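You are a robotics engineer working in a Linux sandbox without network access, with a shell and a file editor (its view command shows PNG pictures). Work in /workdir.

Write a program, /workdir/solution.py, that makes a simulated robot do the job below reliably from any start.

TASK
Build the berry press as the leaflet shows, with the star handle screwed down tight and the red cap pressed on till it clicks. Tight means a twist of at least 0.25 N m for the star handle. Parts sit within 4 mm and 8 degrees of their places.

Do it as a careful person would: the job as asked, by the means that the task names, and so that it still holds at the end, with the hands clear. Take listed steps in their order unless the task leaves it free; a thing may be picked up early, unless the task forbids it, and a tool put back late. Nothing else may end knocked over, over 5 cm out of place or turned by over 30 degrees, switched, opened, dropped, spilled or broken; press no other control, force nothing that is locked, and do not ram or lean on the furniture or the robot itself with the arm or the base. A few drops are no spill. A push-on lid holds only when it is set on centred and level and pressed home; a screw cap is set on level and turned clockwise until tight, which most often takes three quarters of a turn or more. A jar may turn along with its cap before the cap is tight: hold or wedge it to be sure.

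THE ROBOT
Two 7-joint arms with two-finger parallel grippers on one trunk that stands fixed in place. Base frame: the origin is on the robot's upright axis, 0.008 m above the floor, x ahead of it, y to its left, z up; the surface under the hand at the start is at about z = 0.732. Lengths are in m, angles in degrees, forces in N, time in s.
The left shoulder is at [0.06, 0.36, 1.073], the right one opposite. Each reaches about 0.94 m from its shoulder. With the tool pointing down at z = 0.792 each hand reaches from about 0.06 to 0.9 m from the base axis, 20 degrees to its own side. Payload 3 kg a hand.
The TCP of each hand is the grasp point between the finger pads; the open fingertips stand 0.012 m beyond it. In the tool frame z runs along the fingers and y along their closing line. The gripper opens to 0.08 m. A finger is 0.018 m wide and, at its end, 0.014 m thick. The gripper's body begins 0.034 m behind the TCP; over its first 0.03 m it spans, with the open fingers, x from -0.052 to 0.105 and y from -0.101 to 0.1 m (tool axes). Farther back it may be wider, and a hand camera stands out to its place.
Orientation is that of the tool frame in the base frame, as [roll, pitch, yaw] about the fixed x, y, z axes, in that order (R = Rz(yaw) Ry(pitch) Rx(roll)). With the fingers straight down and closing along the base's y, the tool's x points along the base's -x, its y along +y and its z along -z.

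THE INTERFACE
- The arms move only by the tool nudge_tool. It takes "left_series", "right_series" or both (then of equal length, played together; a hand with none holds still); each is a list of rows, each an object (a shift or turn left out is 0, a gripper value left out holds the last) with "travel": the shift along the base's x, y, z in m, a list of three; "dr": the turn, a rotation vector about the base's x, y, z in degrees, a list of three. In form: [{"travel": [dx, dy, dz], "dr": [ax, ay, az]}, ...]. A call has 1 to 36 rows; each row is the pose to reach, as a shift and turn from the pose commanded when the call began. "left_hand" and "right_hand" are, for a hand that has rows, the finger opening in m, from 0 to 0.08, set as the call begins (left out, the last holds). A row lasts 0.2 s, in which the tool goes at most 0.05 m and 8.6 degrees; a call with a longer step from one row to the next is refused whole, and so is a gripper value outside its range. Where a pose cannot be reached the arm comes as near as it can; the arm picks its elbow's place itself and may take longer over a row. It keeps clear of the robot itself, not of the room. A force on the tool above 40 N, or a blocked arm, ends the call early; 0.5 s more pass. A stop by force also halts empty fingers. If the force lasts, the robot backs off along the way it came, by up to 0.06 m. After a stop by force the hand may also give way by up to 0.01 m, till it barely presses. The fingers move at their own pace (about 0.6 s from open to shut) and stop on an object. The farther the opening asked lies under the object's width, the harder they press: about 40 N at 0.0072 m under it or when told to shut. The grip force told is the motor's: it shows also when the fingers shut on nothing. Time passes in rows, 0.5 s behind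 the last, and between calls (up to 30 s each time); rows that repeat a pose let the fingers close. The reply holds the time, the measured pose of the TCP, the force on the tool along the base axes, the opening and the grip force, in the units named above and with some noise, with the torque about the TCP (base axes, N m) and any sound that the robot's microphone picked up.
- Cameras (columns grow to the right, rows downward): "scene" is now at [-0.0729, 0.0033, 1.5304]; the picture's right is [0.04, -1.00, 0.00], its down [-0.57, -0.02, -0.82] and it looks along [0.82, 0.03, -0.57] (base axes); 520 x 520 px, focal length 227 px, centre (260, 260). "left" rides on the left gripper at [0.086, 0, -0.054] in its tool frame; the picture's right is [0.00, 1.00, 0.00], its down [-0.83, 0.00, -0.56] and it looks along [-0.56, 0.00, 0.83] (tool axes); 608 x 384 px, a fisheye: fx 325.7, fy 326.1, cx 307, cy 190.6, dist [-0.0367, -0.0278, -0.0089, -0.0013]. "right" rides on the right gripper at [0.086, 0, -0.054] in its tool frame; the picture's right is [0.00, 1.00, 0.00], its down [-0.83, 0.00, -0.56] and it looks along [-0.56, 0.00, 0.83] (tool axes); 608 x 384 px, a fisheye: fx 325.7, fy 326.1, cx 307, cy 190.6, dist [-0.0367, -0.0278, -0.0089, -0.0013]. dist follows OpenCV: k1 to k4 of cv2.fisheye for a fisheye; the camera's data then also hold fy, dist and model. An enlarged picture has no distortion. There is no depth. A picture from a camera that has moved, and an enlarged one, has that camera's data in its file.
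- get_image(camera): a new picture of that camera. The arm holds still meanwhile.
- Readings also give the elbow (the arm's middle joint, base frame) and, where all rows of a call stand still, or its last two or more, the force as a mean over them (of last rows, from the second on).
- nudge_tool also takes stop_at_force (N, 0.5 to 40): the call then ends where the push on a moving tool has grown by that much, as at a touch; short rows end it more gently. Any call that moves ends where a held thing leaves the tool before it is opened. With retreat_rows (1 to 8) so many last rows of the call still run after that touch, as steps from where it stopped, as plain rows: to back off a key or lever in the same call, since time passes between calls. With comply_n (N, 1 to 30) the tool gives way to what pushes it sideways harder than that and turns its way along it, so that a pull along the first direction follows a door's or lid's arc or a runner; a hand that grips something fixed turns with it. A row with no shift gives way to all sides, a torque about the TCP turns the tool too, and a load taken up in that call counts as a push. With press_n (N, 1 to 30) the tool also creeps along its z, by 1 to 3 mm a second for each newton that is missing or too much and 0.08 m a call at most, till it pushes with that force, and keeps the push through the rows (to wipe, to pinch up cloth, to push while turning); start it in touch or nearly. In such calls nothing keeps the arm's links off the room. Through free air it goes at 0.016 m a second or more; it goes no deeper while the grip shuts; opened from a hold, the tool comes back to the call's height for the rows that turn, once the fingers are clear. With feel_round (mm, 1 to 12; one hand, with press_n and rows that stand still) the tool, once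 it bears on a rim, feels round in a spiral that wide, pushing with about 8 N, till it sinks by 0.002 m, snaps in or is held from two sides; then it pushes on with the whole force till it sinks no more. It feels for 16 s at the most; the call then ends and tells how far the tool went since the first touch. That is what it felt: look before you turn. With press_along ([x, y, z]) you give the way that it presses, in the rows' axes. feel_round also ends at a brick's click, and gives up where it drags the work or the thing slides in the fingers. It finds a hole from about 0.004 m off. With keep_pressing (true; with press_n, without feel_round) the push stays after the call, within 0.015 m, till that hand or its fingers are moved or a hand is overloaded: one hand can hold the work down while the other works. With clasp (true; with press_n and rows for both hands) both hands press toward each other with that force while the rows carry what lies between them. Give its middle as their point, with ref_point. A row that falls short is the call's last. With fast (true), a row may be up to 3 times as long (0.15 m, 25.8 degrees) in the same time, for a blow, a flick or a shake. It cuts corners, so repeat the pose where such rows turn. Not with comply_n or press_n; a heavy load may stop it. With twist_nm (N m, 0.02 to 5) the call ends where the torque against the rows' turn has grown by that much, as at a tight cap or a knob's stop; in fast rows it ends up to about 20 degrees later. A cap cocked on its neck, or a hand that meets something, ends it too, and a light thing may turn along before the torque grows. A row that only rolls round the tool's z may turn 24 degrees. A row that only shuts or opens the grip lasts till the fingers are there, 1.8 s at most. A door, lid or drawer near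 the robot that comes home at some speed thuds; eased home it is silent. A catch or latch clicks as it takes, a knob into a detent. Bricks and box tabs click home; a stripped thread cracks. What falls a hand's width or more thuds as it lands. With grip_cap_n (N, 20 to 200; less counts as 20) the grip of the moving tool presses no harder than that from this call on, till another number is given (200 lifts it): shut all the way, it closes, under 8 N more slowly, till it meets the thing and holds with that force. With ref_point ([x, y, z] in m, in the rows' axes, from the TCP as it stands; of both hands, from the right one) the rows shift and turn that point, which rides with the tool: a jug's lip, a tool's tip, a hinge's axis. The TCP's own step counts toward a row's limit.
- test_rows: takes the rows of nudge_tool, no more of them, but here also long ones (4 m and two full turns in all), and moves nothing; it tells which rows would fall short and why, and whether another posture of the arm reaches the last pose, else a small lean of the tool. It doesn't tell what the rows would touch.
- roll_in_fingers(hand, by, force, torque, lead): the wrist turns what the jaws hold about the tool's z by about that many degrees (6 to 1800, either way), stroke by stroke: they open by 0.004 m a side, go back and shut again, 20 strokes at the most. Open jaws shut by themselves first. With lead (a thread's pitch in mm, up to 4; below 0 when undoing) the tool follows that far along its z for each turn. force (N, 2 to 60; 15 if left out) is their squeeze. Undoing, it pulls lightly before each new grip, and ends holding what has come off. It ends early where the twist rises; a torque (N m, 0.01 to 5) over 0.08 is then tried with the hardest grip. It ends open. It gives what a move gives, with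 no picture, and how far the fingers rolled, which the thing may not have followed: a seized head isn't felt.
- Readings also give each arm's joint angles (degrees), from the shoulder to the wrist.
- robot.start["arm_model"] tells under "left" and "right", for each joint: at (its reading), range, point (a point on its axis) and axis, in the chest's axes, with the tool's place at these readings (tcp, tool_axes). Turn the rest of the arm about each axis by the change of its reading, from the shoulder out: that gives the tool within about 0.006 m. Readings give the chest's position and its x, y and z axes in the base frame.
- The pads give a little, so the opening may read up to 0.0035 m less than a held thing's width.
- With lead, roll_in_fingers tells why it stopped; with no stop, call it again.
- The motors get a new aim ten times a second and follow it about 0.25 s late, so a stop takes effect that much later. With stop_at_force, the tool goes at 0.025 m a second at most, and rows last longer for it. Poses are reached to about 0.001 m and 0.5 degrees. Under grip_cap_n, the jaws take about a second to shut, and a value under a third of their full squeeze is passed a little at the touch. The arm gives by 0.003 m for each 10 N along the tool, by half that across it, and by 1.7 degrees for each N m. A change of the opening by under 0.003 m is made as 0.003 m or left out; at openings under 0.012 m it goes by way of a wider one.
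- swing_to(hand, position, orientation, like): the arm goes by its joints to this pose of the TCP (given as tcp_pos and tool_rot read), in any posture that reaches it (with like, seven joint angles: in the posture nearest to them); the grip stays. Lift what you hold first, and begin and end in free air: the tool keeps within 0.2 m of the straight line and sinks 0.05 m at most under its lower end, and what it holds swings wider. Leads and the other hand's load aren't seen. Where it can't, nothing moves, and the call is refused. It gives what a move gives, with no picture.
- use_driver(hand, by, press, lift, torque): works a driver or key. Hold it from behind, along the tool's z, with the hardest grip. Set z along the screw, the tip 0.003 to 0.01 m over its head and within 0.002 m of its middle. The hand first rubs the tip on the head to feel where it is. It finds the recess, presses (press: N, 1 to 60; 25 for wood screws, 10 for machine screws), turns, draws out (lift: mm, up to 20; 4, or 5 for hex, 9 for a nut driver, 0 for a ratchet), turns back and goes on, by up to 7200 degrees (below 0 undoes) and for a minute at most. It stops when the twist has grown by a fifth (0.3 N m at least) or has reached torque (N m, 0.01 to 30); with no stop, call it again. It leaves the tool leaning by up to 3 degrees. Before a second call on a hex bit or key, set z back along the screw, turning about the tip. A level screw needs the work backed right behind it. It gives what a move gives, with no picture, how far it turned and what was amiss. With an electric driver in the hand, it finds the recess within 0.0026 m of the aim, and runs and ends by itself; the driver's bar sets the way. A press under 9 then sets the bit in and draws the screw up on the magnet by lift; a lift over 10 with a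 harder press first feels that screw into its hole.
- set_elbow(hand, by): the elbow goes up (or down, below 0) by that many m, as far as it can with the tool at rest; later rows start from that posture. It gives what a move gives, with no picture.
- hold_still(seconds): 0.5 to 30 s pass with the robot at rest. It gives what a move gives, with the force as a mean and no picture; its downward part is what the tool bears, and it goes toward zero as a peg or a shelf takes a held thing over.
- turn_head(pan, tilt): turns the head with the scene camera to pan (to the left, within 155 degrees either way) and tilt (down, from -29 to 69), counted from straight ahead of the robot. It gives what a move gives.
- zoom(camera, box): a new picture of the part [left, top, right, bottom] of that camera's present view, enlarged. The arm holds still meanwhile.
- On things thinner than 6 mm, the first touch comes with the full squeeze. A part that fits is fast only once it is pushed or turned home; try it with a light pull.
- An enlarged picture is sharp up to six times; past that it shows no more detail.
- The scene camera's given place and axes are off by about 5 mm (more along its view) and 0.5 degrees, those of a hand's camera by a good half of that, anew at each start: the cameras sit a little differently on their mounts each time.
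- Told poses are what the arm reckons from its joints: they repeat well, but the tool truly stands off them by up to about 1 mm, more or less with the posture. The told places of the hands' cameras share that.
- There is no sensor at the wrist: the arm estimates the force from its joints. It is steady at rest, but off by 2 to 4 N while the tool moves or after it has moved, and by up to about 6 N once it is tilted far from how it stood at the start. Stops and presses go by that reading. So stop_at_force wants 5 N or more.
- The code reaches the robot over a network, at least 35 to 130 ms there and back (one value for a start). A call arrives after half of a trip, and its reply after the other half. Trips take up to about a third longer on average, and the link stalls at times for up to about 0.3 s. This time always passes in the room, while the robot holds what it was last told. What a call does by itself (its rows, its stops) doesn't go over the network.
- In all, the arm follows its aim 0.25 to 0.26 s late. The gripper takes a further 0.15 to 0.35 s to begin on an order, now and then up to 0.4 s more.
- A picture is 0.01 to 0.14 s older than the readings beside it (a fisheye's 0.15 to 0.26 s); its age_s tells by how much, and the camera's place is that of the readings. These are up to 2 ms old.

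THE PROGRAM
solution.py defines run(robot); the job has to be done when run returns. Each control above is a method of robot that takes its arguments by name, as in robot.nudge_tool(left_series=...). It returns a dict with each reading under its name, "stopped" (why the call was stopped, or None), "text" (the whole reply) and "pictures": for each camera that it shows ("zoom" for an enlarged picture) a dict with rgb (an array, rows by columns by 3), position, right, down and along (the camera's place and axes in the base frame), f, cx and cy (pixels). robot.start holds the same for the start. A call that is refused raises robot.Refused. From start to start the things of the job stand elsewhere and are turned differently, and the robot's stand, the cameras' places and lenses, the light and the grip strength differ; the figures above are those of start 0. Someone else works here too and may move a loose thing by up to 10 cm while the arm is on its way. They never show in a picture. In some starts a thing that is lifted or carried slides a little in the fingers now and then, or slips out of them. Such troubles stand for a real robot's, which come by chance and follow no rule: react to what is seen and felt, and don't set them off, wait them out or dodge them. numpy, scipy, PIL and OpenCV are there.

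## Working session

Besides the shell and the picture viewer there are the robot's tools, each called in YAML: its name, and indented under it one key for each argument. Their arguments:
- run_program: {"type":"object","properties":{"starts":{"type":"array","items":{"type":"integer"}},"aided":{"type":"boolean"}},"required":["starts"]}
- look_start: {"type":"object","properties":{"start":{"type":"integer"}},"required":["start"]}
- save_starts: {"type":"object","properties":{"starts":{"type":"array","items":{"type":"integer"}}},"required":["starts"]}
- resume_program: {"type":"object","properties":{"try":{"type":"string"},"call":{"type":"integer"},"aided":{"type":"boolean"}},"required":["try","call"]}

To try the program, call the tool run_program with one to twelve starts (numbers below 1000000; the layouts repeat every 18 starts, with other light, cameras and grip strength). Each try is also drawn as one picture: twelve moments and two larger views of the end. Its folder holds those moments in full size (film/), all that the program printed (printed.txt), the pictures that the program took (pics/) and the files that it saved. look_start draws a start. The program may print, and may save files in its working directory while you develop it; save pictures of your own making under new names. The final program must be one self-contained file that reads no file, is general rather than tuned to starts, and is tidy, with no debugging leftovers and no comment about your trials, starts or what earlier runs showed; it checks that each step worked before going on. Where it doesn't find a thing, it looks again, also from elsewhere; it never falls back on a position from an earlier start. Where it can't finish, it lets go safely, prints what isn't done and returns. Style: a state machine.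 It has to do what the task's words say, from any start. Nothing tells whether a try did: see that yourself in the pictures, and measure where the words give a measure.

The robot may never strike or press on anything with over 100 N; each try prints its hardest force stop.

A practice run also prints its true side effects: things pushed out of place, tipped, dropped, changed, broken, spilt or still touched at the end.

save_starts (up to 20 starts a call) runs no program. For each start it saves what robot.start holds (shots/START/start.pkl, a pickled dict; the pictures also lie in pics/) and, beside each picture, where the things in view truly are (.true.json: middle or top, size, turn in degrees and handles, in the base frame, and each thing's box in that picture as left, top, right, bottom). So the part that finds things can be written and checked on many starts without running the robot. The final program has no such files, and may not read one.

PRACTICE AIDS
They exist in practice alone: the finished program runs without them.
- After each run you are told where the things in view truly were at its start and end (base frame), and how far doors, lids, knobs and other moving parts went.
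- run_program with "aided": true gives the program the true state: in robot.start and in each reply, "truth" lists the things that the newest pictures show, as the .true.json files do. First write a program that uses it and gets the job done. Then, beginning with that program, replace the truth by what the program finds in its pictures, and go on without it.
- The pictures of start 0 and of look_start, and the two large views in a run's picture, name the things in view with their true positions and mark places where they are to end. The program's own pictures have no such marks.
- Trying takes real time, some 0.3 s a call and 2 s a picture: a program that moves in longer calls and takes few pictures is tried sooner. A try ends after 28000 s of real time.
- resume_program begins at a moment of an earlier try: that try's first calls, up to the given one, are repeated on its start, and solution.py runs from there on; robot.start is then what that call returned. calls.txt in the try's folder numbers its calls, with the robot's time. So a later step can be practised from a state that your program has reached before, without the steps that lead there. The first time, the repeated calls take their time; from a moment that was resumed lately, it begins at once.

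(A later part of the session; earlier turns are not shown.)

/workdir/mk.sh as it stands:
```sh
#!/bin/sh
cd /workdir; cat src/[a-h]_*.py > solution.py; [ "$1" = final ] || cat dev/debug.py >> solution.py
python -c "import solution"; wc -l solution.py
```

```bash
cd /workdir && cat src/f_arm.py src/g_scene.py
```

```text
# ------------------------------------------------------------------- the arms

FOREARM_RADIUS = 0.055
WIDE_OPEN = 0.08
CAMERA_MOUNT = shift(0.086, 0, -0.054) @ turn("y", -34.2) @ turn("z", 90)


class Trouble(Exception):
    """A step did not work out."""


class Obstacles:
    """What an arm has to keep clear of."""

    def __init__(self, bench, things):
        self.bench, self.things = bench, things
        self.points = np.vstack([thing.skin for thing in things] + [bench.place])

    def gap(self, body, graze=0.0):
        """The least gap to a thing that moves; it may come nearer to the bench by `graze`."""
        return min(body.gap(self.points).min(), self.bench.gap(body.skin).min() + graze)

    def forearm_gap(self, balls):
        return min(cdist(balls, self.points).min(), self.bench.gap(balls, 0.1).min()) - FOREARM_RADIUS


class Link:
    """The robot and its latest readings."""

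    def __init__(self, robot):
        self.robot, self.readings, self.sounds = robot, dict(robot.start), []

    def call(self, control, **arguments):
        try:
            reply = getattr(self.robot, control)(**arguments)
        except self.robot.Refused as refusal:
            raise Trouble(f"{control} was refused: {refusal}") from refusal
        self.readings.update(reply)
        self.sounds += [row for row in reply["text"].splitlines() if row.startswith("heard")]
        return reply


@dataclass
class Stance:
    """A pose of a tool that is in reach and has room."""
    cost: float = np.inf
    tool: np.ndarray = None
    joints: np.ndarray = None
    lift: float = 0.0       # by how much it had to be raised for that


class Arm:
    def __init__(self, link, side):
        self.link, self.side = link, side
        chest = shift(*link.readings["chest position"])
        chest[:3, :3] = np.array(link.readings["chest axes"]).T
        self.linkage = Linkage(link.readings["arm_model"][side], chest)
        self.home = shift(0.42, 0.5 if side == "left" else -0.5, 1.07) @ leaning(180, 0)
        self.mount = Thing(None, np.eye(4))
        self.load = None  # what it holds, with its pose in the tool frame

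    def reading(self, name):
        return np.array(self.link.readings[f"{self.side}_{name}"], float)

    @property
    def pose(self):
        return shift(*self.reading("tcp_pos")) @ turn("xyz", self.reading("tool_rot"))

    @property
    def joints(self):
        return np.radians(self.reading("joint angles"))

    @property
    def opening(self):
        return float(self.reading("width"))

    def view(self):
        picture = self.link.call("get_image", camera=self.side)["pictures"][self.side]
        return View(picture, self.mount, Thing(hand_shape(round(self.opening / MM)), self.pose))

    def gap(self, obstacles, tool, joints, opening, load=None, graze=0.0):
        """The room that the arm, and its load, would have in a pose."""
        gap = obstacles.gap(Thing(hand_shape(round(opening / MM)), tool), graze)
        if gap > 0 and load:
            gap = min(gap, obstacles.gap(Thing(load.shape, tool @ load.pose)))
        if gap > 0:
            gap = min(gap, obstacles.forearm_gap(self.linkage.forearm(joints)) / 2 - 4 * MM)
        return gap

    def stance(self, tools, opening, obstacles, lifts, hover, limit=np.inf):
        """The easiest of some poses to come down to from `hover` above, raised as little as need be."""
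        best = Stance(limit)
        tools = [tool for tool in tools if tool[2, 2] < -0.25]
        if not tools:
            return Stance()
        postures, strains = self.linkage.solve(tools + [raised(tool, hover) for tool in tools])
        costs = (strains + 0.04 * norm(postures - self.joints, axis=1)).reshape(2, -1).max(0)
        for index in np.argsort(costs):
            if costs[index] >= best.cost:
                break
            for lift in lifts[::-1]:
                tool = raised(tools[index], lift)
                if self.gap(obstacles, tool, postures[index], opening, graze=MM) < 1.5 * MM:
                    break
                room = self.gap(obstacles, tool, postures[index], opening, graze=0.02)
                cost = costs[index] + 60 * (lift - lifts[0]) + 0.5 * np.exp(-room / 0.008)
                if cost < best.cost:
                    best = Stance(cost, tool, postures[index], lift)
        return Stance() if best.tool is None else best

    def rows(self, poses):
        rows, spin, start = [], np.zeros(3), self.pose
        for pose in poses:
            travel, short = change(start, pose)
            spin = min(short, short - 2 * np.pi * unit(short), key=lambda way: norm(way - spin))
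            rows.append({"travel": travel.tolist(), "dr": np.degrees(spin).tolist()})
        return {f"{self.side}_series": rows}

    def reaches(self, poses):
        some = poses[::-(len(poses) // 36 + 1)][::-1]
        return "every row is in reach" in self.link.call("test_rows", **self.rows(some))["text"]

    def is_at(self, pose, slack=0.005):
        travel, spin = change(self.pose, pose)
        return norm(travel) + 0.05 * norm(spin) < slack

    def follow(self, poses, opening=None, **options):
        """Go through the poses, till something stops the arm. Gives the last reply."""
        if opening is not None:
            options[f"{self.side}_hand"] = float(np.clip(opening, 0, WIDE_OPEN))
        for first in range(0, len(poses), 30):
            stretch = poses[first:first + 30]
            reply = self.link.call("nudge_tool", **self.rows(stretch), **options)
            if reply["stopped"] or not self.is_at(stretch[-1]):
                break
        return reply

    def move(self, goal, opening=None, step=0.03, **options):
        """Go straight to a pose and settle there."""
        return self.follow(through([self.pose, goal], step) + [goal] * 2, opening, **options)

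    def lower(self, goal, force=9):
        """Go gently to a pose. Tells how far from it a touch has stopped the tool."""
        stopped = self.move(goal, step=0.003, stop_at_force=force)["stopped"]
        return norm(change(self.pose, goal)[0]) if stopped or not self.is_at(goal) else 0.0

    def grip(self, opening):
        self.follow([self.pose] * 5, opening)

    def ways(self, goal, joints, obstacles, opening):
        """Paths up, across and down to a pose that keep clear of everything, the lowest first."""
        start = self.pose
        for height in max(start[2, 3], goal[2, 3]) + np.arange(0, 0.3, 0.025):
            first, last = raised(start, height - start[2, 3]), raised(goal, height - goal[2, 3])
            (before,), _ = self.linkage.solve([first], self.joints)
            (after,), _ = self.linkage.solve([last], joints)
            postures = spaced(before, after, 0.1)
            tools = self.linkage.forward(postures)[0]
            straight = np.linspace(first[:3, 3], last[:3, 3], len(tools))
            for across in [placed(*pair) for pair in zip(tools, straight)], list(tools):
                if all(self.gap(obstacles, *state, opening, self.load) > 0.015 for state in zip(across, postures)):
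                    yield through([start, first]) + through([first, *across[1:-1], last]) + through([last, goal])

    def travel(self, goal, joints, obstacles, opening=None):
        """Go to a pose, in a posture like the given one, over whatever is in between."""
        widest = max(self.opening, opening or 0)
        for way in islice(self.ways(goal, joints, obstacles, widest), 6):
            if self.reaches(way):
                stopped = self.follow(way + [goal] * 2, opening)["stopped"]
                break
        else:
            stopped = self.swing(goal, joints, obstacles) or self.move(goal, opening)["stopped"]
        if stopped or not self.is_at(goal):
            raise Trouble(f"the {self.side} hand did not arrive: {stopped or 'it fell short'}")

    def swing(self, goal, joints, obstacles):
        """Change the posture, high above the work, and end above a pose."""
        height = obstacles.bench.place[2] + 0.36
        self.move(raised(self.pose, max(0, height - self.pose[2, 3])))
        above = raised(goal, max(0, height - goal[2, 3]))
        return self.link.call(
            "swing_to", hand=self.side, position=above[:3, 3].tolist(), like=np.degrees(joints).tolist(),
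            orientation=Rotation.from_matrix(above[:3, :3]).as_euler("xyz", degrees=True).tolist())["stopped"]

    def go_home(self, obstacles):
        if not self.is_at(self.home):
            self.travel(self.home, self.linkage.solve([self.home])[0][0], obstacles)

    def go_look(self, target, distance, like, obstacles, aside=0):
        """Bring the camera to where it sees a point, turned much like a given pose.

        With `aside`, the point is seen that far to the left or right of the picture's middle.
        """
        tools, costs = [], []
        turned = [like] + [leaning(*angles) for angles in product(range(0, 360, 30), (0, 20, 40, 60))]
        for tool, side, farther in product(turned, {aside, -aside}, (0, 0.04, 0.09)):
            camera = tool @ CAMERA_MOUNT @ turn("y", side)
            eye = target - (distance + farther) * camera[:3, 2]
            tools.append(nudged(tool, eye - camera[:3, 3]))
            hidden = any(thing.hides(target[None], eye)[0] for thing in obstacles.things)
            costs.append(2 * norm(change(like, tool)[1]) + 10 * farther + 5 * hidden)
        postures, strains = self.linkage.solve(np.array(tools))
        for index in np.argsort(costs + strains)[:np.isfinite(strains).sum()]:
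            if self.gap(obstacles, tools[index], postures[index], WIDE_OPEN, self.load) > 0.02:
                return self.travel(tools[index], postures[index], obstacles, None if self.load else WIDE_OPEN)
        raise Trouble(f"the {self.side} hand finds no place to look from")


# ------------------------------------------------------------------ the scene

class Scene:
    """Where the board, the pan and the parts are. A part that is lost or held has no pose."""

    TILE = 88   # an enlarged picture of so many pixels is still sharp

    def __init__(self, link):
        self.link, self.mount = link, Thing(None, np.eye(4))
        self.bench, self.rack = Thing(BENCH), Thing(RACK)
        self.pan = Part(PAN.shape, kind=PAN)
        self.parts = [Part(kind.shape, kind=kind) for kind in [STAVE] * 8 + [HOOP, PLATE, SPACER, WASHER, HANDLE, CAP]]

    def things(self, *apart):
        return [thing for thing in (self.rack, self.pan, *self.parts) if thing.pose is not None and thing not in apart]

    def obstacles(self, *apart):
        return Obstacles(self.bench, self.things(*apart))

    def overview(self):
        """The head camera's view of all that the arms can reach, put together from enlarged pictures."""
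        whole = View(self.link.call("get_image", camera="scene")["pictures"]["scene"], self.mount)
        corners = whole.project(np.vstack([lattice((0.36, 1.02), (-0.66, 0.66), [0.73]), [0.9, 0, 0.95]]))
        count = np.minimum(np.ceil(np.ptp(corners, axis=0) / self.TILE), whole.corner // self.TILE).astype(int)
        first = (corners.min(0) + corners.max(0) - count * self.TILE) / 2
        left, top = np.clip(first, 0, whole.corner - count * self.TILE).astype(int).tolist()
        tiles = [[self.link.call("zoom", camera="scene", box=[x, y, x + self.TILE, y + self.TILE])["pictures"]["zoom"]
                  for x in range(left, left + count[0] * self.TILE, self.TILE)]
                 for y in range(top, top + count[1] * self.TILE, self.TILE)]
        rgb = np.vstack([np.hstack([tile["rgb"] for tile in row]) for row in tiles])
        return View({**tiles[0][0], "rgb": rgb}, self.mount)

    def find_pan(self, view):
        known = self.pan.pose is not None
        middle = self.pan.place if known else np.array([0.7, 0, 0.745])
        spots = middle + lattice(spaced(-0.26, 0.26, 0.005), spaced(-0.32, 0.32, 0.005), [0])
        found = Thing(PAN.shape, next(likely_poses(view, PAN.shape, PAN.rests, spots, 1)))
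        if fit(Doubt(found, (5, 5, 1 if known else 8), (0.01, 0.01, 8)), [view], []) < PAN.clarity:
            raise Trouble("the pan is not to be seen")
        self.move_pan(found.pose)
        self.orient_pan([view])

    def orient_pan(self, views):
        """The slots look alike; the spout and the posts tell which way round the pan stands."""
        def shown(pose):
            return sum(agreement(Thing(SPOUT_AND_POSTS, pose), [view], []) for view in views)
        self.pan.pose = max((self.pan.pose @ turned for turned in turns(8)), key=shown)

    def move_pan(self, pose):
        for part in self.parts:
            if part.mounted:
                part.pose = pose @ inv(self.pan.pose) @ part.pose
        self.pan.pose = pose

    def track_pan(self, views, hidden_by=()):
        """Correct the pan's pose a little. Tells whether it is still there."""
        found = Thing(PAN.shape, self.pan.pose)
        others = [*self.things(self.pan), *hidden_by]
        there = fit(Doubt(found, (2, 2, 0.5), (0.01, 0.01, 1)), views, others) > PAN.clarity
        if there:
            self.move_pan(found.pose)
        return there

    def find_board(self, view):
        spots = self.pan.place + lattice(*[spaced(-0.18, 0.18, 0.006)] * 2, [0])
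        lies = rests(0, headings=range(-24, 25, 2))
        boards = [Thing(BOARD_WITH_STAVES, pose) for pose in likely_poses(view, BOARD_WITH_STAVES, lies, spots, 2)]
        shares = [fit(Doubt(board, (4, 4, 0.2), (0.01, 0.01, 1)), [view], [self.pan]) for board in boards]
        if max(shares) < 0.5:
            raise Trouble("the board with the staves is not to be seen")
        self.bench.pose = self.rack.pose = boards[np.argmax(shares)].pose
        for stave, holder in zip(self.parts, HOLDERS):
            stave.pose = self.rack.pose @ shift(*holder * MM, 0.045) @ turn("z", 90)

    def free_spots(self, view):
        """Points of the board and the table that a view shows."""
        spots = lattice(spaced(-0.36, 0.3, 0.004), spaced(-0.53, 0.53, 0.004), [0.0])
        spots = spots[LEAFLET_ROOM.gap(spots - [0.02, 0, 0]) > 0]
        spots[:, 2] -= TABLE.gap(spots) * (BOARD.gap(spots) > MM)
        spots = carry(self.bench.pose, spots)
        return spots[view.shows(spots) & (view.scale(spots) > 700)]

    def search(self, part, view, lies):
        """Look for a part all over a view. Tells whether it is there."""
        view.ignore(self.things())
        spin = 2 if part.kind is HOOP else 12
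        trials = [Thing(part.shape, pose) for pose in likely_poses(view, part.shape, lies, self.free_spots(view), 4)]
        shares = [fit(Doubt(trial, (4, 4, 2), spin), [view], self.things()) for trial in trials]
        if max(shares) > part.kind.clarity + 0.04:
            part.pose = trials[np.argmax(shares)].pose
        return part.pose is not None

    def take_stock(self, view):
        """See which loose parts are still where they were, and look for the others upright."""
        loose = [part for part in self.parts if not part.mounted]
        for part in loose:
            if part.pose is not None:
                trial, others = Thing(part.shape, part.pose), self.things(part)
                if len(view.edges(trial, others)) > 40 and fit(Doubt(trial, 2, 1), [view], others) < 0.4:
                    part.pose = None
        for part in sorted(loose, key=lambda part: -part.shape.size):
            upright = [pose for pose in part.kind.rests if pose[2, 2] > 0.9]
            if part.pose is None and upright:
                self.search(part, view, upright)

    def free_seats(self, kind):
        """The seats still open for a kind of part, those far from the rack first."""
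        taken = [part.seat for part in self.parts if part.mounted]
        seats = [seat for seat in kind.seats if not any(seat is other for other in taken)]
        return sorted(seats, key=lambda seat: (inv(self.rack.pose) @ self.pan.pose @ seat)[1, 3])

    def misfit(self, part):
        """How far a part is beside and above its seat, and by how much it leans."""
        off = inv(self.pan.pose @ part.seat) @ part.pose
        lean = min(angle((off @ turned)[:3, 2], UP) for turned in part.kind.turns)
        return norm(off[:2, 3]), off[2, 3], lean
```

```bash
cd /workdir && cat src/h_build.py; cat dev/debug.py dev/dry.py
```

```text
# ---------------------------------------------------------- the state machine

HOVER = 0.05        # how far above a grip the hand waits
MARGIN = 0.010      # how far above its guide a part waits
PICK_ROOM = 0.014   # how much wider than a part the fingers come down
LET_GO = 0.007      # and how much wider they let go of it


class Build:
    """Each state is a method that does one step, checks it and returns the next state."""

    TRIES = 6

    def __init__(self, robot):
        self.link = Link(robot)
        self.scene = Scene(self.link)
        self.arms = [Arm(self.link, side) for side in ("left", "right")]
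        self.part = self.hold = self.grasp = None
        self.fallback, self.setbacks = self.survey, 0

    def run(self):
        state = self.survey
        while state:
            try:
                state = state()
            except Trouble as trouble:
                print(f"{state.__name__}: {trouble}")
                self.setbacks += 1
                state = self.recover if self.setbacks < self.TRIES else self.give_up

    # Helpers

    def use(self, arm):
        for other in self.arms:
            if other is not arm:
                other.go_home(self.scene.obstacles())
        self.arm = arm or self.arm

    def look_at(self, part, like, aside=0):
        top = part.place + UP * (part.skin[:, 2].max() - part.place[2] + MM)
        self.arm.go_look(top, 0.12 + part.shape.size / 2.5, like, self.scene.obstacles(), aside)
        return self.arm.view()

    def measure(self, part, views, travel, spin):
        """Fit a part to the views. Tells whether they show it; if not, it counts as lost."""
        if fit(Doubt(part, travel, spin), views, self.scene.things()) < part.kind.clarity:
            part.pose = None
        return part.pose is not None

    def pick_stance(self, arm, part, hold, limit=np.inf):
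        tools = [part.pose @ turned @ hold.tool for turned in part.kind.turns]
        return arm.stance(tools, hold.width + PICK_ROOM, self.scene.obstacles(part), [0, MM, 2 * MM, 3 * MM], HOVER, limit)

    def put_stance(self, arm, part, hold, limit=np.inf):
        """The first free seat to which a part can be brought in a hold, and the stance for it."""
        kind, obstacles = part.kind, self.scene.obstacles(part)
        for seat in self.scene.free_seats(kind):
            tools = [self.scene.pan.pose @ seat @ turned @ hold.tool for turned in kind.turns]
            stance = arm.stance(tools, hold.width + LET_GO, obstacles, spaced(kind.proud + MM, kind.drop, 1.5 * MM),
                                kind.entry + MARGIN, limit)
            if stance.tool is not None:
                return seat, stance
        return None, Stance()

    def plan(self, part):
        """Choose the arm, hold and grasp with which a part gets to its seat most easily."""
        least, choice = np.inf, None
        for hold, arm in product(part.kind.holds, self.arms):
            cost = hold.cost + 0.5 * (arm is not self.arm)
            grasp = self.pick_stance(arm, part, hold, least - cost) if cost < least else Stance()
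            cost += grasp.cost
            if cost < least:
                cost += self.put_stance(arm, part, hold, least - cost)[1].cost
            if cost < least:
                least, choice = cost, (arm, hold, grasp)
        if not choice:
            raise Trouble(f"there is no way to take the {part.kind.name} to its seat")
        arm, self.hold, self.grasp = choice
        self.use(arm)

    def hover_pose(self, tool):
        """Where the open fingers wait before they go down on both sides of a part."""
        return nudged(tool, HOVER * unit(UP - tool[2, 1] * tool[:3, 1]))

    def take(self, part, tool, width):
        """Go down from the hover, and close the fingers on a part."""
        self.arm.move(nudged(tool, 0.6 * change(tool, self.hover_pose(tool))[0]), width + PICK_ROOM)
        if self.arm.lower(tool) > 3 * MM:
            raise Trouble(f"the hand met something on its way to the {part.kind.name}")
        self.arm.grip(0)
        self.check_grip(part, width)

    def check_grip(self, part, width):
        if not max(width - 4.5 * MM, 1.5 * MM) < self.arm.opening < width + 2.5 * MM:
            raise Trouble(f"the {part.kind.name} is not in the fingers")

    def stand_over(self, tools, opening, *touched):
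        """Bring the handier arm to the hover over one of the poses. Gives that pose."""
        obstacles = self.scene.obstacles(*touched)
        stances = {arm: arm.stance(tools, opening, obstacles, [0], HOVER) for arm in self.arms}
        arm = min(stances, key=lambda arm: stances[arm].cost + 0.3 * (arm is not self.arm))
        stance = stances[arm]
        if stance.tool is None:
            raise Trouble("no arm gets to the spindle")
        self.use(arm)
        arm.travel(raised(stance.tool, HOVER), stance.joints, self.scene.obstacles(), opening)
        return stance.tool

    def hardship(self, pans):
        """For each pose of the pan, the strain of the hardest reach that building on it takes."""
        def easiest(arm, tools):
            poses = (np.array(pans)[:, None] @ tools).reshape(-1, 4, 4)
            return arm.linkage.solve(poses)[1].reshape(len(pans), -1).min(1)
        left, right = self.arms
        upright = [shift(z=0.23) @ turned @ leaning(0, 0) for turned in turns(3)]
        plate = [shift(z=0.21) @ turned @ PLATE.holds[0].tool for turned in turns(8)]
        jobs = [easiest(left, [seat @ turned @ STAVE.holds[0].tool for turned in turns(2)]) for seat in STAVE.seats]
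        jobs += [easiest(right, plate), np.minimum(easiest(left, upright), easiest(right, upright))]
        return np.max(jobs, 0)

    def best_stand(self):
        """Where on the board the pan is easiest to work on, without moving it needlessly."""
        scene, pan = self.scene, self.scene.pan
        clutter = scene.obstacles(pan).points[:-1]
        stands, costs = [pan.pose], [-0.8]
        for x, y, degrees in lattice(spaced(-0.08, 0.04, 0.015), spaced(-0.06, 0.06, 0.015), (-15, 0, 15)):
            stand = nudged(placed(pan.pose, carry(scene.bench.pose, [x, y, 0])), spin=np.radians(degrees) * UP)
            room = min(Thing(PAN.shape, pose).gap(clutter).min() for pose in through([pan.pose, stand], 0.03, 20))
            if room > 6 * MM:
                stands.append(stand)
                costs.append(4 * norm(stand[:3, 3] - pan.place) + abs(degrees) / 150 + 10 * (0.03 - room))
        return stands[np.argmin(self.hardship(stands) + costs)]

    # States: getting ready

    def survey(self):
        for arm in self.arms:
            arm.move(arm.home)
        view = self.scene.overview()
        self.scene.find_pan(view)
        self.scene.find_board(view)
        return self.calibrate

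    def calibrate(self):
        """Look at the pan from all round, to learn its place and how the cameras sit."""
        scene, views = self.scene, []
        for arm in self.arms:
            ahead = bearing(scene.pan.place - arm.linkage.shoulder)
            for heading, lean in (-80, 0), (-35, 72), (35, 72), (80, 0):
                arm.go_look(scene.pan.place + 0.06 * UP, 0.26, leaning(ahead + heading, lean), scene.obstacles())
                views.append(arm.view())
            arm.go_home(scene.obstacles())
        overview = scene.overview()
        if calibrate(scene.pan, [overview, *views], scene.things()) < PAN.clarity:
            raise Trouble("the views of the pan do not agree")
        scene.orient_pan(views)
        scene.find_board(overview)
        scene.take_stock(overview)
        return self.arrange

    def arrange(self):
        """Bring the pan nearer, by its spindle, if some of its slots are out of easy reach."""
        pan, (hold,) = self.scene.pan, PAN.holds
        stand = self.best_stand()
        if stand is pan.pose:
            return self.next_part
        tool = self.stand_over([pan.pose @ turned @ hold.tool for turned in PAN.turns], hold.width + PICK_ROOM)
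        if not self.scene.track_pan([self.arm.view()]):
            raise Trouble("the pan is not where it was")
        self.take(pan, tool, hold.width)
        goal = stand @ inv(pan.pose) @ self.arm.pose
        self.arm.follow(through([self.arm.pose, raised(self.arm.pose, 0.014), raised(goal, 0.014), goal], 0.006, 2))
        pan.pose = placed(stand, stand[:3, 3] + change(goal, self.arm.pose)[0] * [1, 1, 0])
        self.arm.grip(hold.width + PICK_ROOM)
        self.arm.move(raised(self.arm.pose, 0.11))
        views = [self.look_at(pan, self.arm.pose, aside) for aside in (0, 20)]
        if fit(Doubt(pan, (6, 6, 0.5), (0.01, 0.01, 10)), views, self.scene.things()) < PAN.clarity:
            raise Trouble("the pan is not where it was set down")
        self.scene.orient_pan(views)
        if np.isinf(self.hardship([pan.pose])[0]):
            raise Trouble("the pan is still out of reach")
        return self.next_part

    # States: one part after the other

    def next_part(self):
        self.part = next((part for part in self.scene.parts if not part.mounted), None)
        self.fallback, self.setbacks = self.find, 0
        if not self.part:
            return self.finish
        return self.find if self.part.pose is None else self.approach

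    def find(self):
        """Look for the part with the head camera, then from above with each hand."""
        scene, part = self.scene, self.part
        self.use(None)
        view = scene.overview()
        if not scene.track_pan([view]):
            scene.find_pan(view)
        scene.take_stock(view)
        if part.pose is not None or scene.search(part, view, part.kind.rests):
            return self.approach
        for y, x in product((0.3, 0.08, -0.08, -0.3), (0.05, -0.2)):
            self.use(self.arms[y < 0])
            self.arm.go_look(carry(scene.bench.pose, [x, y, 0.1]), 0.22, leaning(0, 34), scene.obstacles())
            if scene.search(part, self.arm.view(), part.kind.rests):
                return self.approach
        raise Trouble(f"the {part.kind.name} is not to be seen")

    def approach(self):
        """Measure the part from two sides, the second time from right above the grip."""
        part = self.part
        self.plan(part)
        views = [self.look_at(part, self.grasp.tool, 30)]
        if not self.measure(part, views, (5, 5, 3), 3 if part.kind in (STAVE, HOOP) else 10):
            raise Trouble(f"the {part.kind.name} is not where it was")
        for _ in range(3):
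            self.plan(part)
            hover = self.hover_pose(self.grasp.tool)
            if len(views) > 1 and self.arm.is_at(hover, 0.012):
                return self.pick
            self.arm.travel(hover, self.grasp.joints, self.scene.obstacles(), self.hold.width + 2 * PICK_ROOM)
            views.append(self.arm.view())
            if not self.measure(part, views, 3, 2 if part.kind in (STAVE, HOOP) else 6):
                raise Trouble(f"the {part.kind.name} is not where it was")
        raise Trouble(f"no grip on the {part.kind.name} could be settled on")

    def pick(self):
        part, arm = self.part, self.arm
        self.take(part, self.grasp.tool, self.hold.width)
        arm.load = Thing(part.shape, inv(arm.pose) @ raised(self.grasp.tool, -self.grasp.lift) @ inv(self.hold.tool))
        part.pose = None
        arm.move(raised(arm.pose, 0.035), step=0.006)
        self.check_load()
        return self.carry

    def check_load(self):
        """See how the part sits in the fingers. Gives the view and the part as it hangs there."""
        arm = self.arm
        self.check_grip(self.part, self.hold.width)
        view, held = arm.view(), Thing(arm.load.shape, arm.pose @ arm.load.pose)
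        if fit(Doubt(held, (2.5, 0.4, 2.5), (1, 5, 1), arm.pose), [view], self.scene.things()) < 0.35:
            raise Trouble(f"the {self.part.kind.name} is not to be made out in the fingers")
        arm.load.pose = inv(arm.pose) @ held.pose
        return view, held

    def carry(self):
        """Bring the part over its seat, till a picture shows the two in line."""
        part, arm = self.part, self.arm
        for looks in range(5):
            part.seat, self.grasp = self.put_stance(arm, part, Hold(inv(arm.load.pose), self.hold.width, 0))
            if part.seat is None:
                raise Trouble(f"the {part.kind.name} cannot be brought to its seat as it is held")
            hover = raised(self.grasp.tool, part.kind.entry + MARGIN - self.grasp.lift)
            if looks and arm.is_at(hover, 0.004):
                arm.move(raised(hover, -MARGIN / 2))
                return self.insert
            if arm.is_at(hover, 0.03):
                arm.move(hover, step=0.01)
            else:
                arm.travel(hover, self.grasp.joints, self.scene.obstacles())
            view, held = self.check_load()
            self.scene.track_pan([view], [held])
        raise Trouble(f"the {part.kind.name} does not keep still in the fingers")

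    def insert(self):
        part, arm = self.part, self.arm
        self.link.sounds.clear()
        short = arm.lower(self.grasp.tool)
        if short > 1.5 * MM and self.grasp.lift + short > part.kind.entry - 5 * MM:
            arm.move(raised(arm.pose, MARGIN))
            raise Trouble(f"the {part.kind.name} caught on the way to its seat")
        if short > 3 * MM:
            arm.lower(self.grasp.tool, 12)
        part.pose, arm.load = arm.pose @ arm.load.pose, None
        arm.grip(self.hold.width + LET_GO)
        arm.move(raised(arm.pose, max(0.03, self.scene.pan.place[2] + 0.2 - arm.pose[2, 3])), step=0.015)
        return self.inspect

    def inspect(self):
        """See whether the part has gone down to its seat."""
        scene, part = self.scene, self.part
        let_go = part.pose
        fall = scene.misfit(part)[1] - part.kind.proud
        part.pose = raised(let_go, -fall)
        views = [self.look_at(part, self.arm.pose, aside) for aside in (0, 25)]
        scene.track_pan(views)
        part.pose = raised(let_go, -fall * 0.7)
        if not self.measure(part, views, (2, 2, 2 + fall / MM / 2.5), 2):
            raise Trouble(f"the {part.kind.name} is not at its seat")
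        beside, above, lean = scene.misfit(part)
        if part.kind is PLATE:
            part.pose, above = scene.pan.pose @ part.seat, 0
        if beside > 4.5 * MM or above > part.kind.proud + 3 * MM or lean > 7:
            raise Trouble(f"the {part.kind.name} sits {beside / MM:.0f} mm beside and {above / MM:.0f} mm above its seat")
        part.mounted = True
        return {HANDLE: self.screw, CAP: self.press}.get(part.kind, self.next_part)

    # States: fastening

    def screw(self):
        part, pan = self.part, self.scene.pan
        self.fallback = self.screw
        width = HANDLE.holds[0].width
        upright = shift(*pan.place[:2], part.place[2] + 4 * MM) @ turn("z", bearing(part.pose[:3, 0]))
        tool = self.stand_over([upright @ turned @ leaning(0, 0) for turned in turns(6)], width + PICK_ROOM, part)
        self.take(part, tool, width)
        for _ in range(6):
            reply = self.link.call("roll_in_fingers", hand=self.arm.side, by=720, force=30, torque=0.42, lead=1.25)
            if reply["stopped"]:
                break
            self.arm.move(shift(*pan.place[:2], self.arm.pose[2, 3]) @ leaning(bearing(self.arm.pose[:3, 0]), 0))
        self.arm.move(raised(self.arm.pose, HOVER), WIDE_OPEN, step=0.01)
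        part.pose = pan.pose @ part.seat
        if "twist" not in (reply["stopped"] or ""):
            raise Trouble("the star handle does not get tight")
        return self.next_part

    def press(self):
        part, pan = self.part, self.scene.pan
        self.fallback = self.press
        top = pan.pose @ part.seat @ shift(z=0.010 + 0.012 + CAP.proud)
        tool = self.stand_over([top @ turned @ leaning(0, 0) for turned in turns(12)], 0, part, pan)
        self.arm.lower(raised(tool, 2 * MM))
        free = self.arm.reading("contact_force")[2]
        for _ in range(14):
            if any("snap" in sound or "click" in sound for sound in self.link.sounds):
                self.arm.move(raised(self.arm.pose, HOVER))
                return self.next_part
            if self.arm.reading("contact_force")[2] - free > 32:
                break
            self.arm.move(raised(self.arm.pose, -1.5 * MM))
        raise Trouble("the red cap does not click")

    # States: ends and mishaps

    def finish(self):
        self.use(None)
        print("The press is built.")

    def recover(self):
        arm = self.arm
        if arm.load and arm.opening > 1.5 * MM:
            return self.carry
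        arm.load = None
        arm.grip(arm.opening + LET_GO)
        arm.move(raised(arm.pose, HOVER))
        return self.fallback

    def give_up(self):
        print("Not done:", ", ".join(part.kind.name for part in self.scene.parts if not part.mounted))


def run(robot):
    Build(robot).run()


# ---- development only
import pickle,time,traceback
np.set_printoptions(suppress=True,linewidth=200,precision=1)
_B=None;_log=[];_truth=[]
_NAMES={'pan':'pan','stave':'stave','hoop':'hoop','pressing plate':'plate','spacer':'block','washer':'washer','star handle':'handle','red cap':'cap'}
def _t(): return _B.link.readings['time_s']
_call=Link.call;_n=[0]
def _dcall(s,c,**a):
    r=_call(s,c,**a);_n[0]+=1
    ex=[x for x in r['text'].split('\n') if not x.startswith(('left_','right_','chest','head','time_s')) and 'joints allow' not in x and 'every row' not in x]
    if c in('zoom','get_image'):
        if r.get('truth'):
            if c=='get_image': _truth[:]=r['truth']
        S=_B.scene;h=a['camera']
        A={x.side:x for x in _B.arms}.get(h)
        p=dict(next(iter(r['pictures'].values())));del p['rgb']
        _log.append(dict(n=_n[0],state=_st[0],cam=h,pic=p,truth=r.get('truth'),tool=A and A.pose,opening=A and A.opening,load=A and A.load and A.load.pose,mount=(A or S).mount.pose,
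            pan=S.pan.pose,bench=S.bench.pose,parts=[p.pose for p in S.parts],part=_B.part and S.parts.index(_B.part)))
    elif ex or r['stopped'] or c in('swing_to',):
        h=_B.arm.side
        print('   ',_t(),'#',_n[0],c,r['stopped'],[x[:170] for x in ex],r.get(h+'_tcp_pos'),r.get(h+'_contact_force'),r.get(h+'_width'))
    return r
Link.call=_dcall
_fit=fit
def fit(doubt,views,others):
    q=_fit(doubt,views,others);t=doubt.thing
    k=[k for k in(PAN,STAVE,HOOP,PLATE,SPACER,WASHER,HANDLE,CAP) if k.shape is t.shape]
    if k and views[0].hand is not None and _st[0]!='calibrate':
        n=_NAMES[k[0].name];c=carry(t.pose,[0,-.012,.085]) if n=='pan' else t.place
        T=[x for x in _truth if x['name'].split()[-1]==n];d=change(doubt.start,t.pose);F=doubt.frame[:3,:3]
        s=f"      #{_n[0]} fit {n} v{len(views)} q{q:.2f} moved {d[0]@F*1000} {np.degrees(d[1]@F)} tilt {angle(t.pose[:3,2],UP):.0f}"
        if T:
            x=min(T,key=lambda x:norm(c-x['centre']));s+=f"/{x['tilt']} err {(c-x['centre'])*1000}"
        print(s)
    return q
_st=['']
def _wrap(name):
    f=getattr(Build,name)
    def g(s):
        _st[0]=name
        print(_t(),'#',_n[0],name.upper(),s.part.kind.name if s.part else '',s.arm.side[0],np.degrees(s.arm.joints).round().astype(int),'w',s.arm.opening,'cpu',round(time.process_time()),
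              f'cost {s.grasp.cost:.2f} lift {s.grasp.lift*1000:.0f} hold {s.part.kind.holds.index(s.hold) if s.hold in s.part.kind.holds else -1}' if name in('pick','insert') else '')
        return f(s)
    g.__name__=name;setattr(Build,name,g)
for _k in 'survey calibrate arrange find approach pick carry insert inspect screw press finish recover give_up set_down settle'.split():
    if hasattr(Build,_k): _wrap(_k)
_mis=Scene.misfit
def _dmis(s,p):
    r=_mis(s,p);print('      misfit',np.array(r)*[1000,1000,1]);return r
Scene.misfit=_dmis
def run(robot):
    global _B
    _B=Build(robot)
    try: _B.run()
    except Exception: print(traceback.format_exc())
    pickle.dump(_log,open('log.pkl','wb'))
    print(' '*2500)
import pickle,glob,json,sys,time
for f in sorted(glob.glob('/workdir/src/[a-h]_*.py')): exec(compile(open(f).read(),f,'exec'))
np.set_printoptions(suppress=True,linewidth=200,precision=2)
class R: pass
def make(s):
    r=R();r.start=pickle.load(open(f'/workdir/shots/{s}/start.pkl','rb'));B=Build(r);S=B.scene
    tr=json.load(open(f'/workdir/shots/{s}/pics/000_scene.true.json'))['things'];T={t['name'].split()[-1]:t for t in tr}
    z0=T['pan']['foot_top_z'][0];S.pan.pose=shift(*T['pan']['centre'][:2],z0)@turn('z',T['pan']['yaw'])@shift(0,.012)
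    c=np.mean([t['centre'] for t in tr if 'stave' in t['name']],0)
    S.bench.pose=S.rack.pose=P=shift(c[0],c[1],z0)@turn('z',(T['stave']['yaw']%180)-90)@shift(0,-.223)
    for p,h in zip(S.parts,HOLDERS): p.pose=P@shift(*h*MM,.045)@turn('z',90)
    for p,n in zip(S.parts[8:],'hoop plate block washer handle cap'.split()):
        if n not in T: continue
        t=T[n];q=within(P,t['centre']);k=np.argmin(abs(abs(q[:2])-[.128,.39]));o=P[:3,k]*np.sign(q[k])
        p.pose=nudged(shift(*t['centre'])@turn('z',t['yaw']),spin=np.cross(UP,o)*np.radians(t['tilt']))
    def use(a): B.arm=a
    B.use=use
    return B,S
if __name__=='__main__':
  for s in sys.argv[1:]:
    B,S=make(s);t0=time.time();st=B.best_stand();d=change(S.pan.pose,st)
    o=f'{s:>3} {B.hardship([S.pan.pose,st])} {(d[0][:2]*1000).round()} {np.degrees(d[1][2]):.0f} {time.time()-t0:.0f}s |';S.pan.pose=st
    for p in S.parts:
        if p.pose is None: continue
        try:
            B.plan(p);p.seat,put=B.put_stance(B.arm,p,B.hold)
            o+=f' {B.arm.side[0]}{p.kind.holds.index(B.hold)}:{B.grasp.cost:.1f}/{put.cost-60*(put.lift-p.kind.proud-MM):.1f}/{put.lift*1000:.0f}'
        except Trouble as e: o+=' FAIL';p.seat=S.free_seats(p.kind)[0]
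        p.pose=S.pan.pose@p.seat;p.mounted=True
    print(o,round(time.time()-t0),flush=True)
```

```bash
cd /workdir && ./mk.sh
```

```text
1405 solution.py
```

run_program:
  starts: [0,3,1,7,2,5]
  aided: true

```text
start 0: the program ran to its end; ended at 65 s after 88 calls; force stops 0; side effects: none; picture: runs/015_start0/film.png
truly, at the start (base frame, m): berry press pan middle [0.654, 0.003, 0.826], turned -84.0 degrees; oak stave middle [0.695, 0.153, 0.786], turned -84.0 degrees; oak stave middle [0.69, 0.205, 0.786], turned -84.0 degrees; oak stave middle [0.685, 0.257, 0.786], turned -84.0 degrees; oak stave middle [0.679, 0.308, 0.786], turned -84.0 degrees; oak stave middle [0.596, 0.143, 0.786], turned -84.0 degrees; oak stave middle [0.591, 0.195, 0.786], turned -84.0 degrees; oak stave middle [0.585, 0.246, 0.786], turned -84.0 degrees; oak stave middle [0.58, 0.298, 0.786], turned -84.0 degrees; basket hoop middle [0.734, -0.169, 0.75], turned -84.0 degrees; pressing plate middle [0.742, -0.358, 0.762], turned -84.0 degrees; spacer block middle [0.625, -0.408, 0.76], turned 82.0 degrees; thrust washer middle [0.616, -0.198, 0.746], turned 47.0 degrees; star handle middle [0.586, -0.315, 0.753], turned 3.0 degrees; spindle cap middle [0.532, 0.273, 0.751], turned -131.0 degrees; berry press leaflet middle [0.951, -0.24, 0.865], turned -78.0 degrees
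truly, at the end (base frame, m): berry press pan middle [0.654, 0.003, 0.826], turned -84.0 degrees; oak stave middle [0.695, 0.153, 0.786], turned -84.0 degrees; oak stave middle [0.69, 0.205, 0.786], turned -84.0 degrees; oak stave middle [0.685, 0.257, 0.786], turned -84.0 degrees; oak stave middle [0.679, 0.308, 0.786], turned -84.0 degrees; oak stave middle [0.596, 0.143, 0.786], turned -84.0 degrees; oak stave middle [0.591, 0.195, 0.786], turned -84.0 degrees; oak stave middle [0.585, 0.246, 0.786], turned -84.0 degrees; oak stave middle [0.58, 0.298, 0.786], turned -84.0 degrees; basket hoop middle [0.734, -0.169, 0.75], turned -84.0 degrees; pressing plate middle [0.742, -0.358, 0.762], turned -84.0 degrees; spacer block middle [0.625, -0.408, 0.76], turned 82.0 degrees; thrust washer middle [0.616, -0.198, 0.746], turned 47.0 degrees; star handle middle [0.586, -0.315, 0.753], turned 3.0 degrees; spindle cap middle [0.532, 0.273, 0.751], turned -131.0 degrees

start 3: the program ran to its end; ended at 68 s after 88 calls; force stops 0; side effects: none; picture: runs/015_start3/film.png
truly, at the start (base frame, m): berry press pan middle [0.696, 0.09, 0.827], turned -92.0 degrees; oak stave middle [0.757, 0.233, 0.787], turned -92.0 degrees; oak stave middle [0.759, 0.285, 0.787], turned -92.0 degrees; oak stave middle [0.76, 0.337, 0.787], turned -92.0 degrees; oak stave middle [0.762, 0.389, 0.787], turned -92.0 degrees; oak stave middle [0.657, 0.236, 0.787], turned -92.0 degrees; oak stave middle [0.659, 0.288, 0.787], turned -92.0 degrees; oak stave middle [0.66, 0.34, 0.787], turned -92.0 degrees; oak stave middle [0.662, 0.392, 0.787], turned -92.0 degrees; basket hoop middle [0.781, -0.109, 0.751], turned -7.0 degrees; pressing plate middle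 [0.713, -0.266, 0.763], turned -81.0 degrees; spacer block middle [0.575, -0.043, 0.764], turned 61.0 degrees; thrust washer middle [0.658, -0.078, 0.747], turned 77.0 degrees; star handle middle [0.593, -0.212, 0.754], turned 15.0 degrees; spindle cap middle [0.699, 0.318, 0.752], turned -85.0 degrees; berry press leaflet middle [0.964, -0.173, 0.865], turned -93.0 degrees
truly, at the end (base frame, m): berry press pan middle [0.696, 0.09, 0.827], turned -92.0 degrees; oak stave middle [0.757, 0.233, 0.787], turned -92.0 degrees; oak stave middle [0.759, 0.285, 0.787], turned -92.0 degrees; oak stave middle [0.76, 0.337, 0.787], turned -92.0 degrees; oak stave middle [0.762, 0.389, 0.787], turned -92.0 degrees; oak stave middle [0.657, 0.236, 0.787], turned -92.0 degrees; oak stave middle [0.659, 0.288, 0.787], turned -92.0 degrees; oak stave middle [0.66, 0.34, 0.787], turned -92.0 degrees; oak stave middle [0.662, 0.392, 0.787], turned -92.0 degrees; basket hoop middle [0.781, -0.109, 0.751], turned -7.0 degrees; pressing plate middle [0.713, -0.266, 0.763], turned -81.0 degrees; spacer block middle [0.575, -0.043, 0.764], turned 61.0 degrees; thrust washer middle [0.658, -0.078, 0.747], turned 77.0 degrees; star handle middle [0.593, -0.212, 0.754], turned 15.0 degrees; spindle cap middle [0.699, 0.318, 0.752], turned -85.0 degrees

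start 1: the program ran to its end; ended at 68 s after 88 calls; force stops 0; side effects: none; picture: runs/015_start1/film.png
truly, at the start (base frame, m): berry press pan middle [0.739, 0.089, 0.831], turned -86.0 degrees; oak stave middle [0.785, 0.238, 0.791], turned -86.0 degrees; oak stave middle [0.781, 0.29, 0.791], turned -86.0 degrees; oak stave middle [0.777, 0.342, 0.791], turned -86.0 degrees; oak stave middle [0.773, 0.394, 0.791], turned -86.0 degrees; oak stave middle [0.685, 0.231, 0.791], turned -86.0 degrees; oak stave middle [0.681, 0.283, 0.791], turned -86.0 degrees; oak stave middle [0.677, 0.335, 0.791], turned -86.0 degrees; oak stave middle [0.673, 0.386, 0.791], turned -86.0 degrees; basket hoop middle [0.814, -0.085, 0.755], turned -86.0 degrees; pressing plate middle [0.87, -0.23, 0.767], turned -37.0 degrees; spacer block middle [0.657, -0.06, 0.768], turned 113.0 degrees; thrust washer middle [0.71, -0.187, 0.751], turned 30.0 degrees; star handle middle [0.635, -0.309, 0.749], turned 26.0 degrees; spindle cap middle [0.63, 0.346, 0.756], turned -91.0 degrees; press parts board middle [0.746, 0.09, 0.748], turned -86.0 degrees
truly, at the end (base frame, m): berry press pan middle [0.739, 0.089, 0.831], turned -86.0 degrees; oak stave middle [0.785, 0.238, 0.791], turned -86.0 degrees; oak stave middle [0.781, 0.29, 0.791], turned -86.0 degrees; oak stave middle [0.777, 0.342, 0.791], turned -86.0 degrees; oak stave middle [0.773, 0.394, 0.791], turned -86.0 degrees; oak stave middle [0.685, 0.231, 0.791], turned -86.0 degrees; oak stave middle [0.681, 0.283, 0.791], turned -86.0 degrees; oak stave middle [0.677, 0.335, 0.791], turned -86.0 degrees; oak stave middle [0.673, 0.386, 0.791], turned -86.0 degrees; basket hoop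 middle [0.814, -0.085, 0.755], turned -86.0 degrees; pressing plate middle [0.87, -0.23, 0.767], turned -37.0 degrees; spacer block middle [0.657, -0.06, 0.768], turned 113.0 degrees; thrust washer middle [0.71, -0.187, 0.751], turned 30.0 degrees; star handle middle [0.635, -0.309, 0.749], turned 26.0 degrees; spindle cap middle [0.63, 0.346, 0.756], turned -91.0 degrees

start 7: the program ran to its end; ended at 68 s after 76 calls; force stops 0; side effects: none; picture: runs/015_start7/film.png
truly, at the start (base frame, m): berry press pan middle [0.703, -0.126, 0.835], turned -96.0 degrees; oak stave middle [0.775, 0.013, 0.795], turned -96.0 degrees; oak stave middle [0.78, 0.064, 0.795], turned -96.0 degrees; oak stave middle [0.786, 0.116, 0.795], turned -96.0 degrees; oak stave middle [0.791, 0.168, 0.795], turned -96.0 degrees; oak stave middle [0.675, 0.023, 0.795], turned -96.0 degrees; oak stave middle [0.681, 0.075, 0.795], turned -96.0 degrees; oak stave middle [0.686, 0.127, 0.795], turned -96.0 degrees; oak stave middle [0.692, 0.178, 0.795], turned -96.0 degrees; basket hoop middle [0.752, -0.345, 0.759], turned -40.0 degrees; pressing plate middle [0.739, -0.493, 0.771], turned -138.0 degrees; spacer block middle [0.619, -0.309, 0.772], turned -61.0 degrees; thrust washer middle [0.563, -0.373, 0.755], turned 103.0 degrees; star handle middle [0.571, -0.487, 0.762], turned 106.0 degrees; spindle cap middle [0.622, 0.256, 0.76], turned -2.0 degrees; press parts board middle [0.71, -0.126, 0.753], turned -96.0 degrees
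truly, at the end (base frame, m): berry press pan middle [0.703, -0.126, 0.835], turned -96.0 degrees; oak stave middle [0.775, 0.013, 0.795], turned -96.0 degrees; oak stave middle [0.78, 0.064, 0.795], turned -96.0 degrees; oak stave middle [0.786, 0.116, 0.795], turned -96.0 degrees; oak stave middle [0.791, 0.168, 0.795], turned -96.0 degrees; oak stave middle [0.675, 0.023, 0.795], turned -96.0 degrees; oak stave middle [0.681, 0.075, 0.795], turned -96.0 degrees; oak stave middle [0.686, 0.127, 0.795], turned -96.0 degrees; oak stave middle [0.692, 0.178, 0.795], turned -96.0 degrees; basket hoop middle [0.752, -0.345, 0.759], turned -40.0 degrees; pressing plate middle [0.739, -0.493, 0.771], turned -138.0 degrees; spacer block middle [0.619, -0.309, 0.772], turned -61.0 degrees; thrust washer middle [0.563, -0.373, 0.755], turned 103.0 degrees; star handle middle [0.571, -0.487, 0.762], turned 106.0 degrees; spindle cap middle [0.622, 0.256, 0.76], turned -2.0 degrees

start 2: the program ran to its end; ended at 67 s after 76 calls; force stops 0; side effects: none; picture: runs/015_start2/film.png
truly, at the start (base frame, m): berry press pan middle [0.654, -0.01, 0.833], turned 174.0 degrees; oak stave middle [0.725, 0.129, 0.793], turned -96.0 degrees; oak stave middle [0.731, 0.181, 0.793], turned -96.0 degrees; oak stave middle [0.736, 0.232, 0.793], turned -96.0 degrees; oak stave middle [0.742, 0.284, 0.793], turned -96.0 degrees; oak stave middle [0.625, 0.14, 0.793], turned -96.0 degrees; oak stave middle [0.631, 0.192, 0.793], turned -96.0 degrees; oak stave middle [0.637, 0.243, 0.793], turned -96.0 degrees; oak stave middle [0.643, 0.295, 0.793], turned -96.0 degrees; basket hoop middle [0.703, -0.218, 0.757], turned -94.0 degrees; pressing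 plate middle [0.712, -0.403, 0.769], turned 155.0 degrees; spacer block middle [0.488, -0.309, 0.768], turned 148.0 degrees; thrust washer middle [0.598, -0.241, 0.753], turned 84.0 degrees; star handle middle [0.605, -0.324, 0.76], turned -87.0 degrees; spindle cap middle [0.688, 0.212, 0.758], turned 153.0 degrees; press parts board middle [0.659, -0.01, 0.75], turned -96.0 degrees
truly, at the end (base frame, m): berry press pan middle [0.654, -0.01, 0.833], turned 174.0 degrees; oak stave middle [0.725, 0.129, 0.793], turned -96.0 degrees; oak stave middle [0.731, 0.181, 0.793], turned -96.0 degrees; oak stave middle [0.736, 0.232, 0.793], turned -96.0 degrees; oak stave middle [0.742, 0.284, 0.793], turned -96.0 degrees; oak stave middle [0.625, 0.14, 0.793], turned -96.0 degrees; oak stave middle [0.631, 0.192, 0.793], turned -96.0 degrees; oak stave middle [0.637, 0.243, 0.793], turned -96.0 degrees; oak stave middle [0.643, 0.295, 0.793], turned -96.0 degrees; basket hoop middle [0.703, -0.218, 0.757], turned -94.0 degrees; pressing plate middle [0.712, -0.403, 0.769], turned 155.0 degrees; spacer block middle [0.488, -0.309, 0.768], turned 148.0 degrees; thrust washer middle [0.598, -0.241, 0.753], turned 84.0 degrees; star handle middle [0.605, -0.324, 0.76], turned -87.0 degrees; spindle cap middle [0.688, 0.212, 0.758], turned 153.0 degrees

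start 5: the program ran to its end; ended at 64 s after 76 calls; force stops 0; side effects: none; picture: runs/015_start5/film.png
truly, at the start (base frame, m): berry press pan middle [0.651, -0.08, 0.826], turned -95.0 degrees; oak stave middle [0.721, 0.06, 0.786], turned -95.0 degrees; oak stave middle [0.725, 0.112, 0.786], turned -95.0 degrees; oak stave middle [0.73, 0.163, 0.786], turned -95.0 degrees; oak stave middle [0.734, 0.215, 0.786], turned -95.0 degrees; oak stave middle [0.621, 0.069, 0.786], turned -95.0 degrees; oak stave middle [0.626, 0.12, 0.786], turned -95.0 degrees; oak stave middle [0.63, 0.172, 0.786], turned -95.0 degrees; oak stave middle [0.635, 0.224, 0.786], turned -95.0 degrees; basket hoop middle [0.697, -0.264, 0.75], turned -95.0 degrees; pressing plate middle [0.653, -0.486, 0.759], turned 7.0 degrees; spacer block middle [0.585, -0.246, 0.763], turned -179.0 degrees; thrust washer middle [0.528, -0.239, 0.746], turned -169.0 degrees; star handle middle [0.697, -0.392, 0.753], turned -5.0 degrees; spindle cap middle [0.809, 0.247, 0.751], turned 83.0 degrees; berry press leaflet middle [0.893, -0.402, 0.865], turned -94.0 degrees
truly, at the end (base frame, m): berry press pan middle [0.651, -0.08, 0.826], turned -95.0 degrees; oak stave middle [0.721, 0.06, 0.786], turned -95.0 degrees; oak stave middle [0.725, 0.112, 0.786], turned -95.0 degrees; oak stave middle [0.73, 0.163, 0.786], turned -95.0 degrees; oak stave middle [0.734, 0.215, 0.786], turned -95.0 degrees; oak stave middle [0.621, 0.069, 0.786], turned -95.0 degrees; oak stave middle [0.626, 0.12, 0.786], turned -95.0 degrees; oak stave middle [0.63, 0.172, 0.786], turned -95.0 degrees; oak stave middle [0.635, 0.224, 0.786], turned -95.0 degrees; basket hoop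 middle [0.697, -0.264, 0.75], turned -95.0 degrees; pressing plate middle [0.653, -0.486, 0.759], turned 7.0 degrees; spacer block middle [0.585, -0.246, 0.763], turned -179.0 degrees; thrust washer middle [0.528, -0.239, 0.746], turned -169.0 degrees; star handle middle [0.697, -0.392, 0.753], turned -5.0 degrees; spindle cap middle [0.809, 0.247, 0.751], turned 83.0 degrees
```

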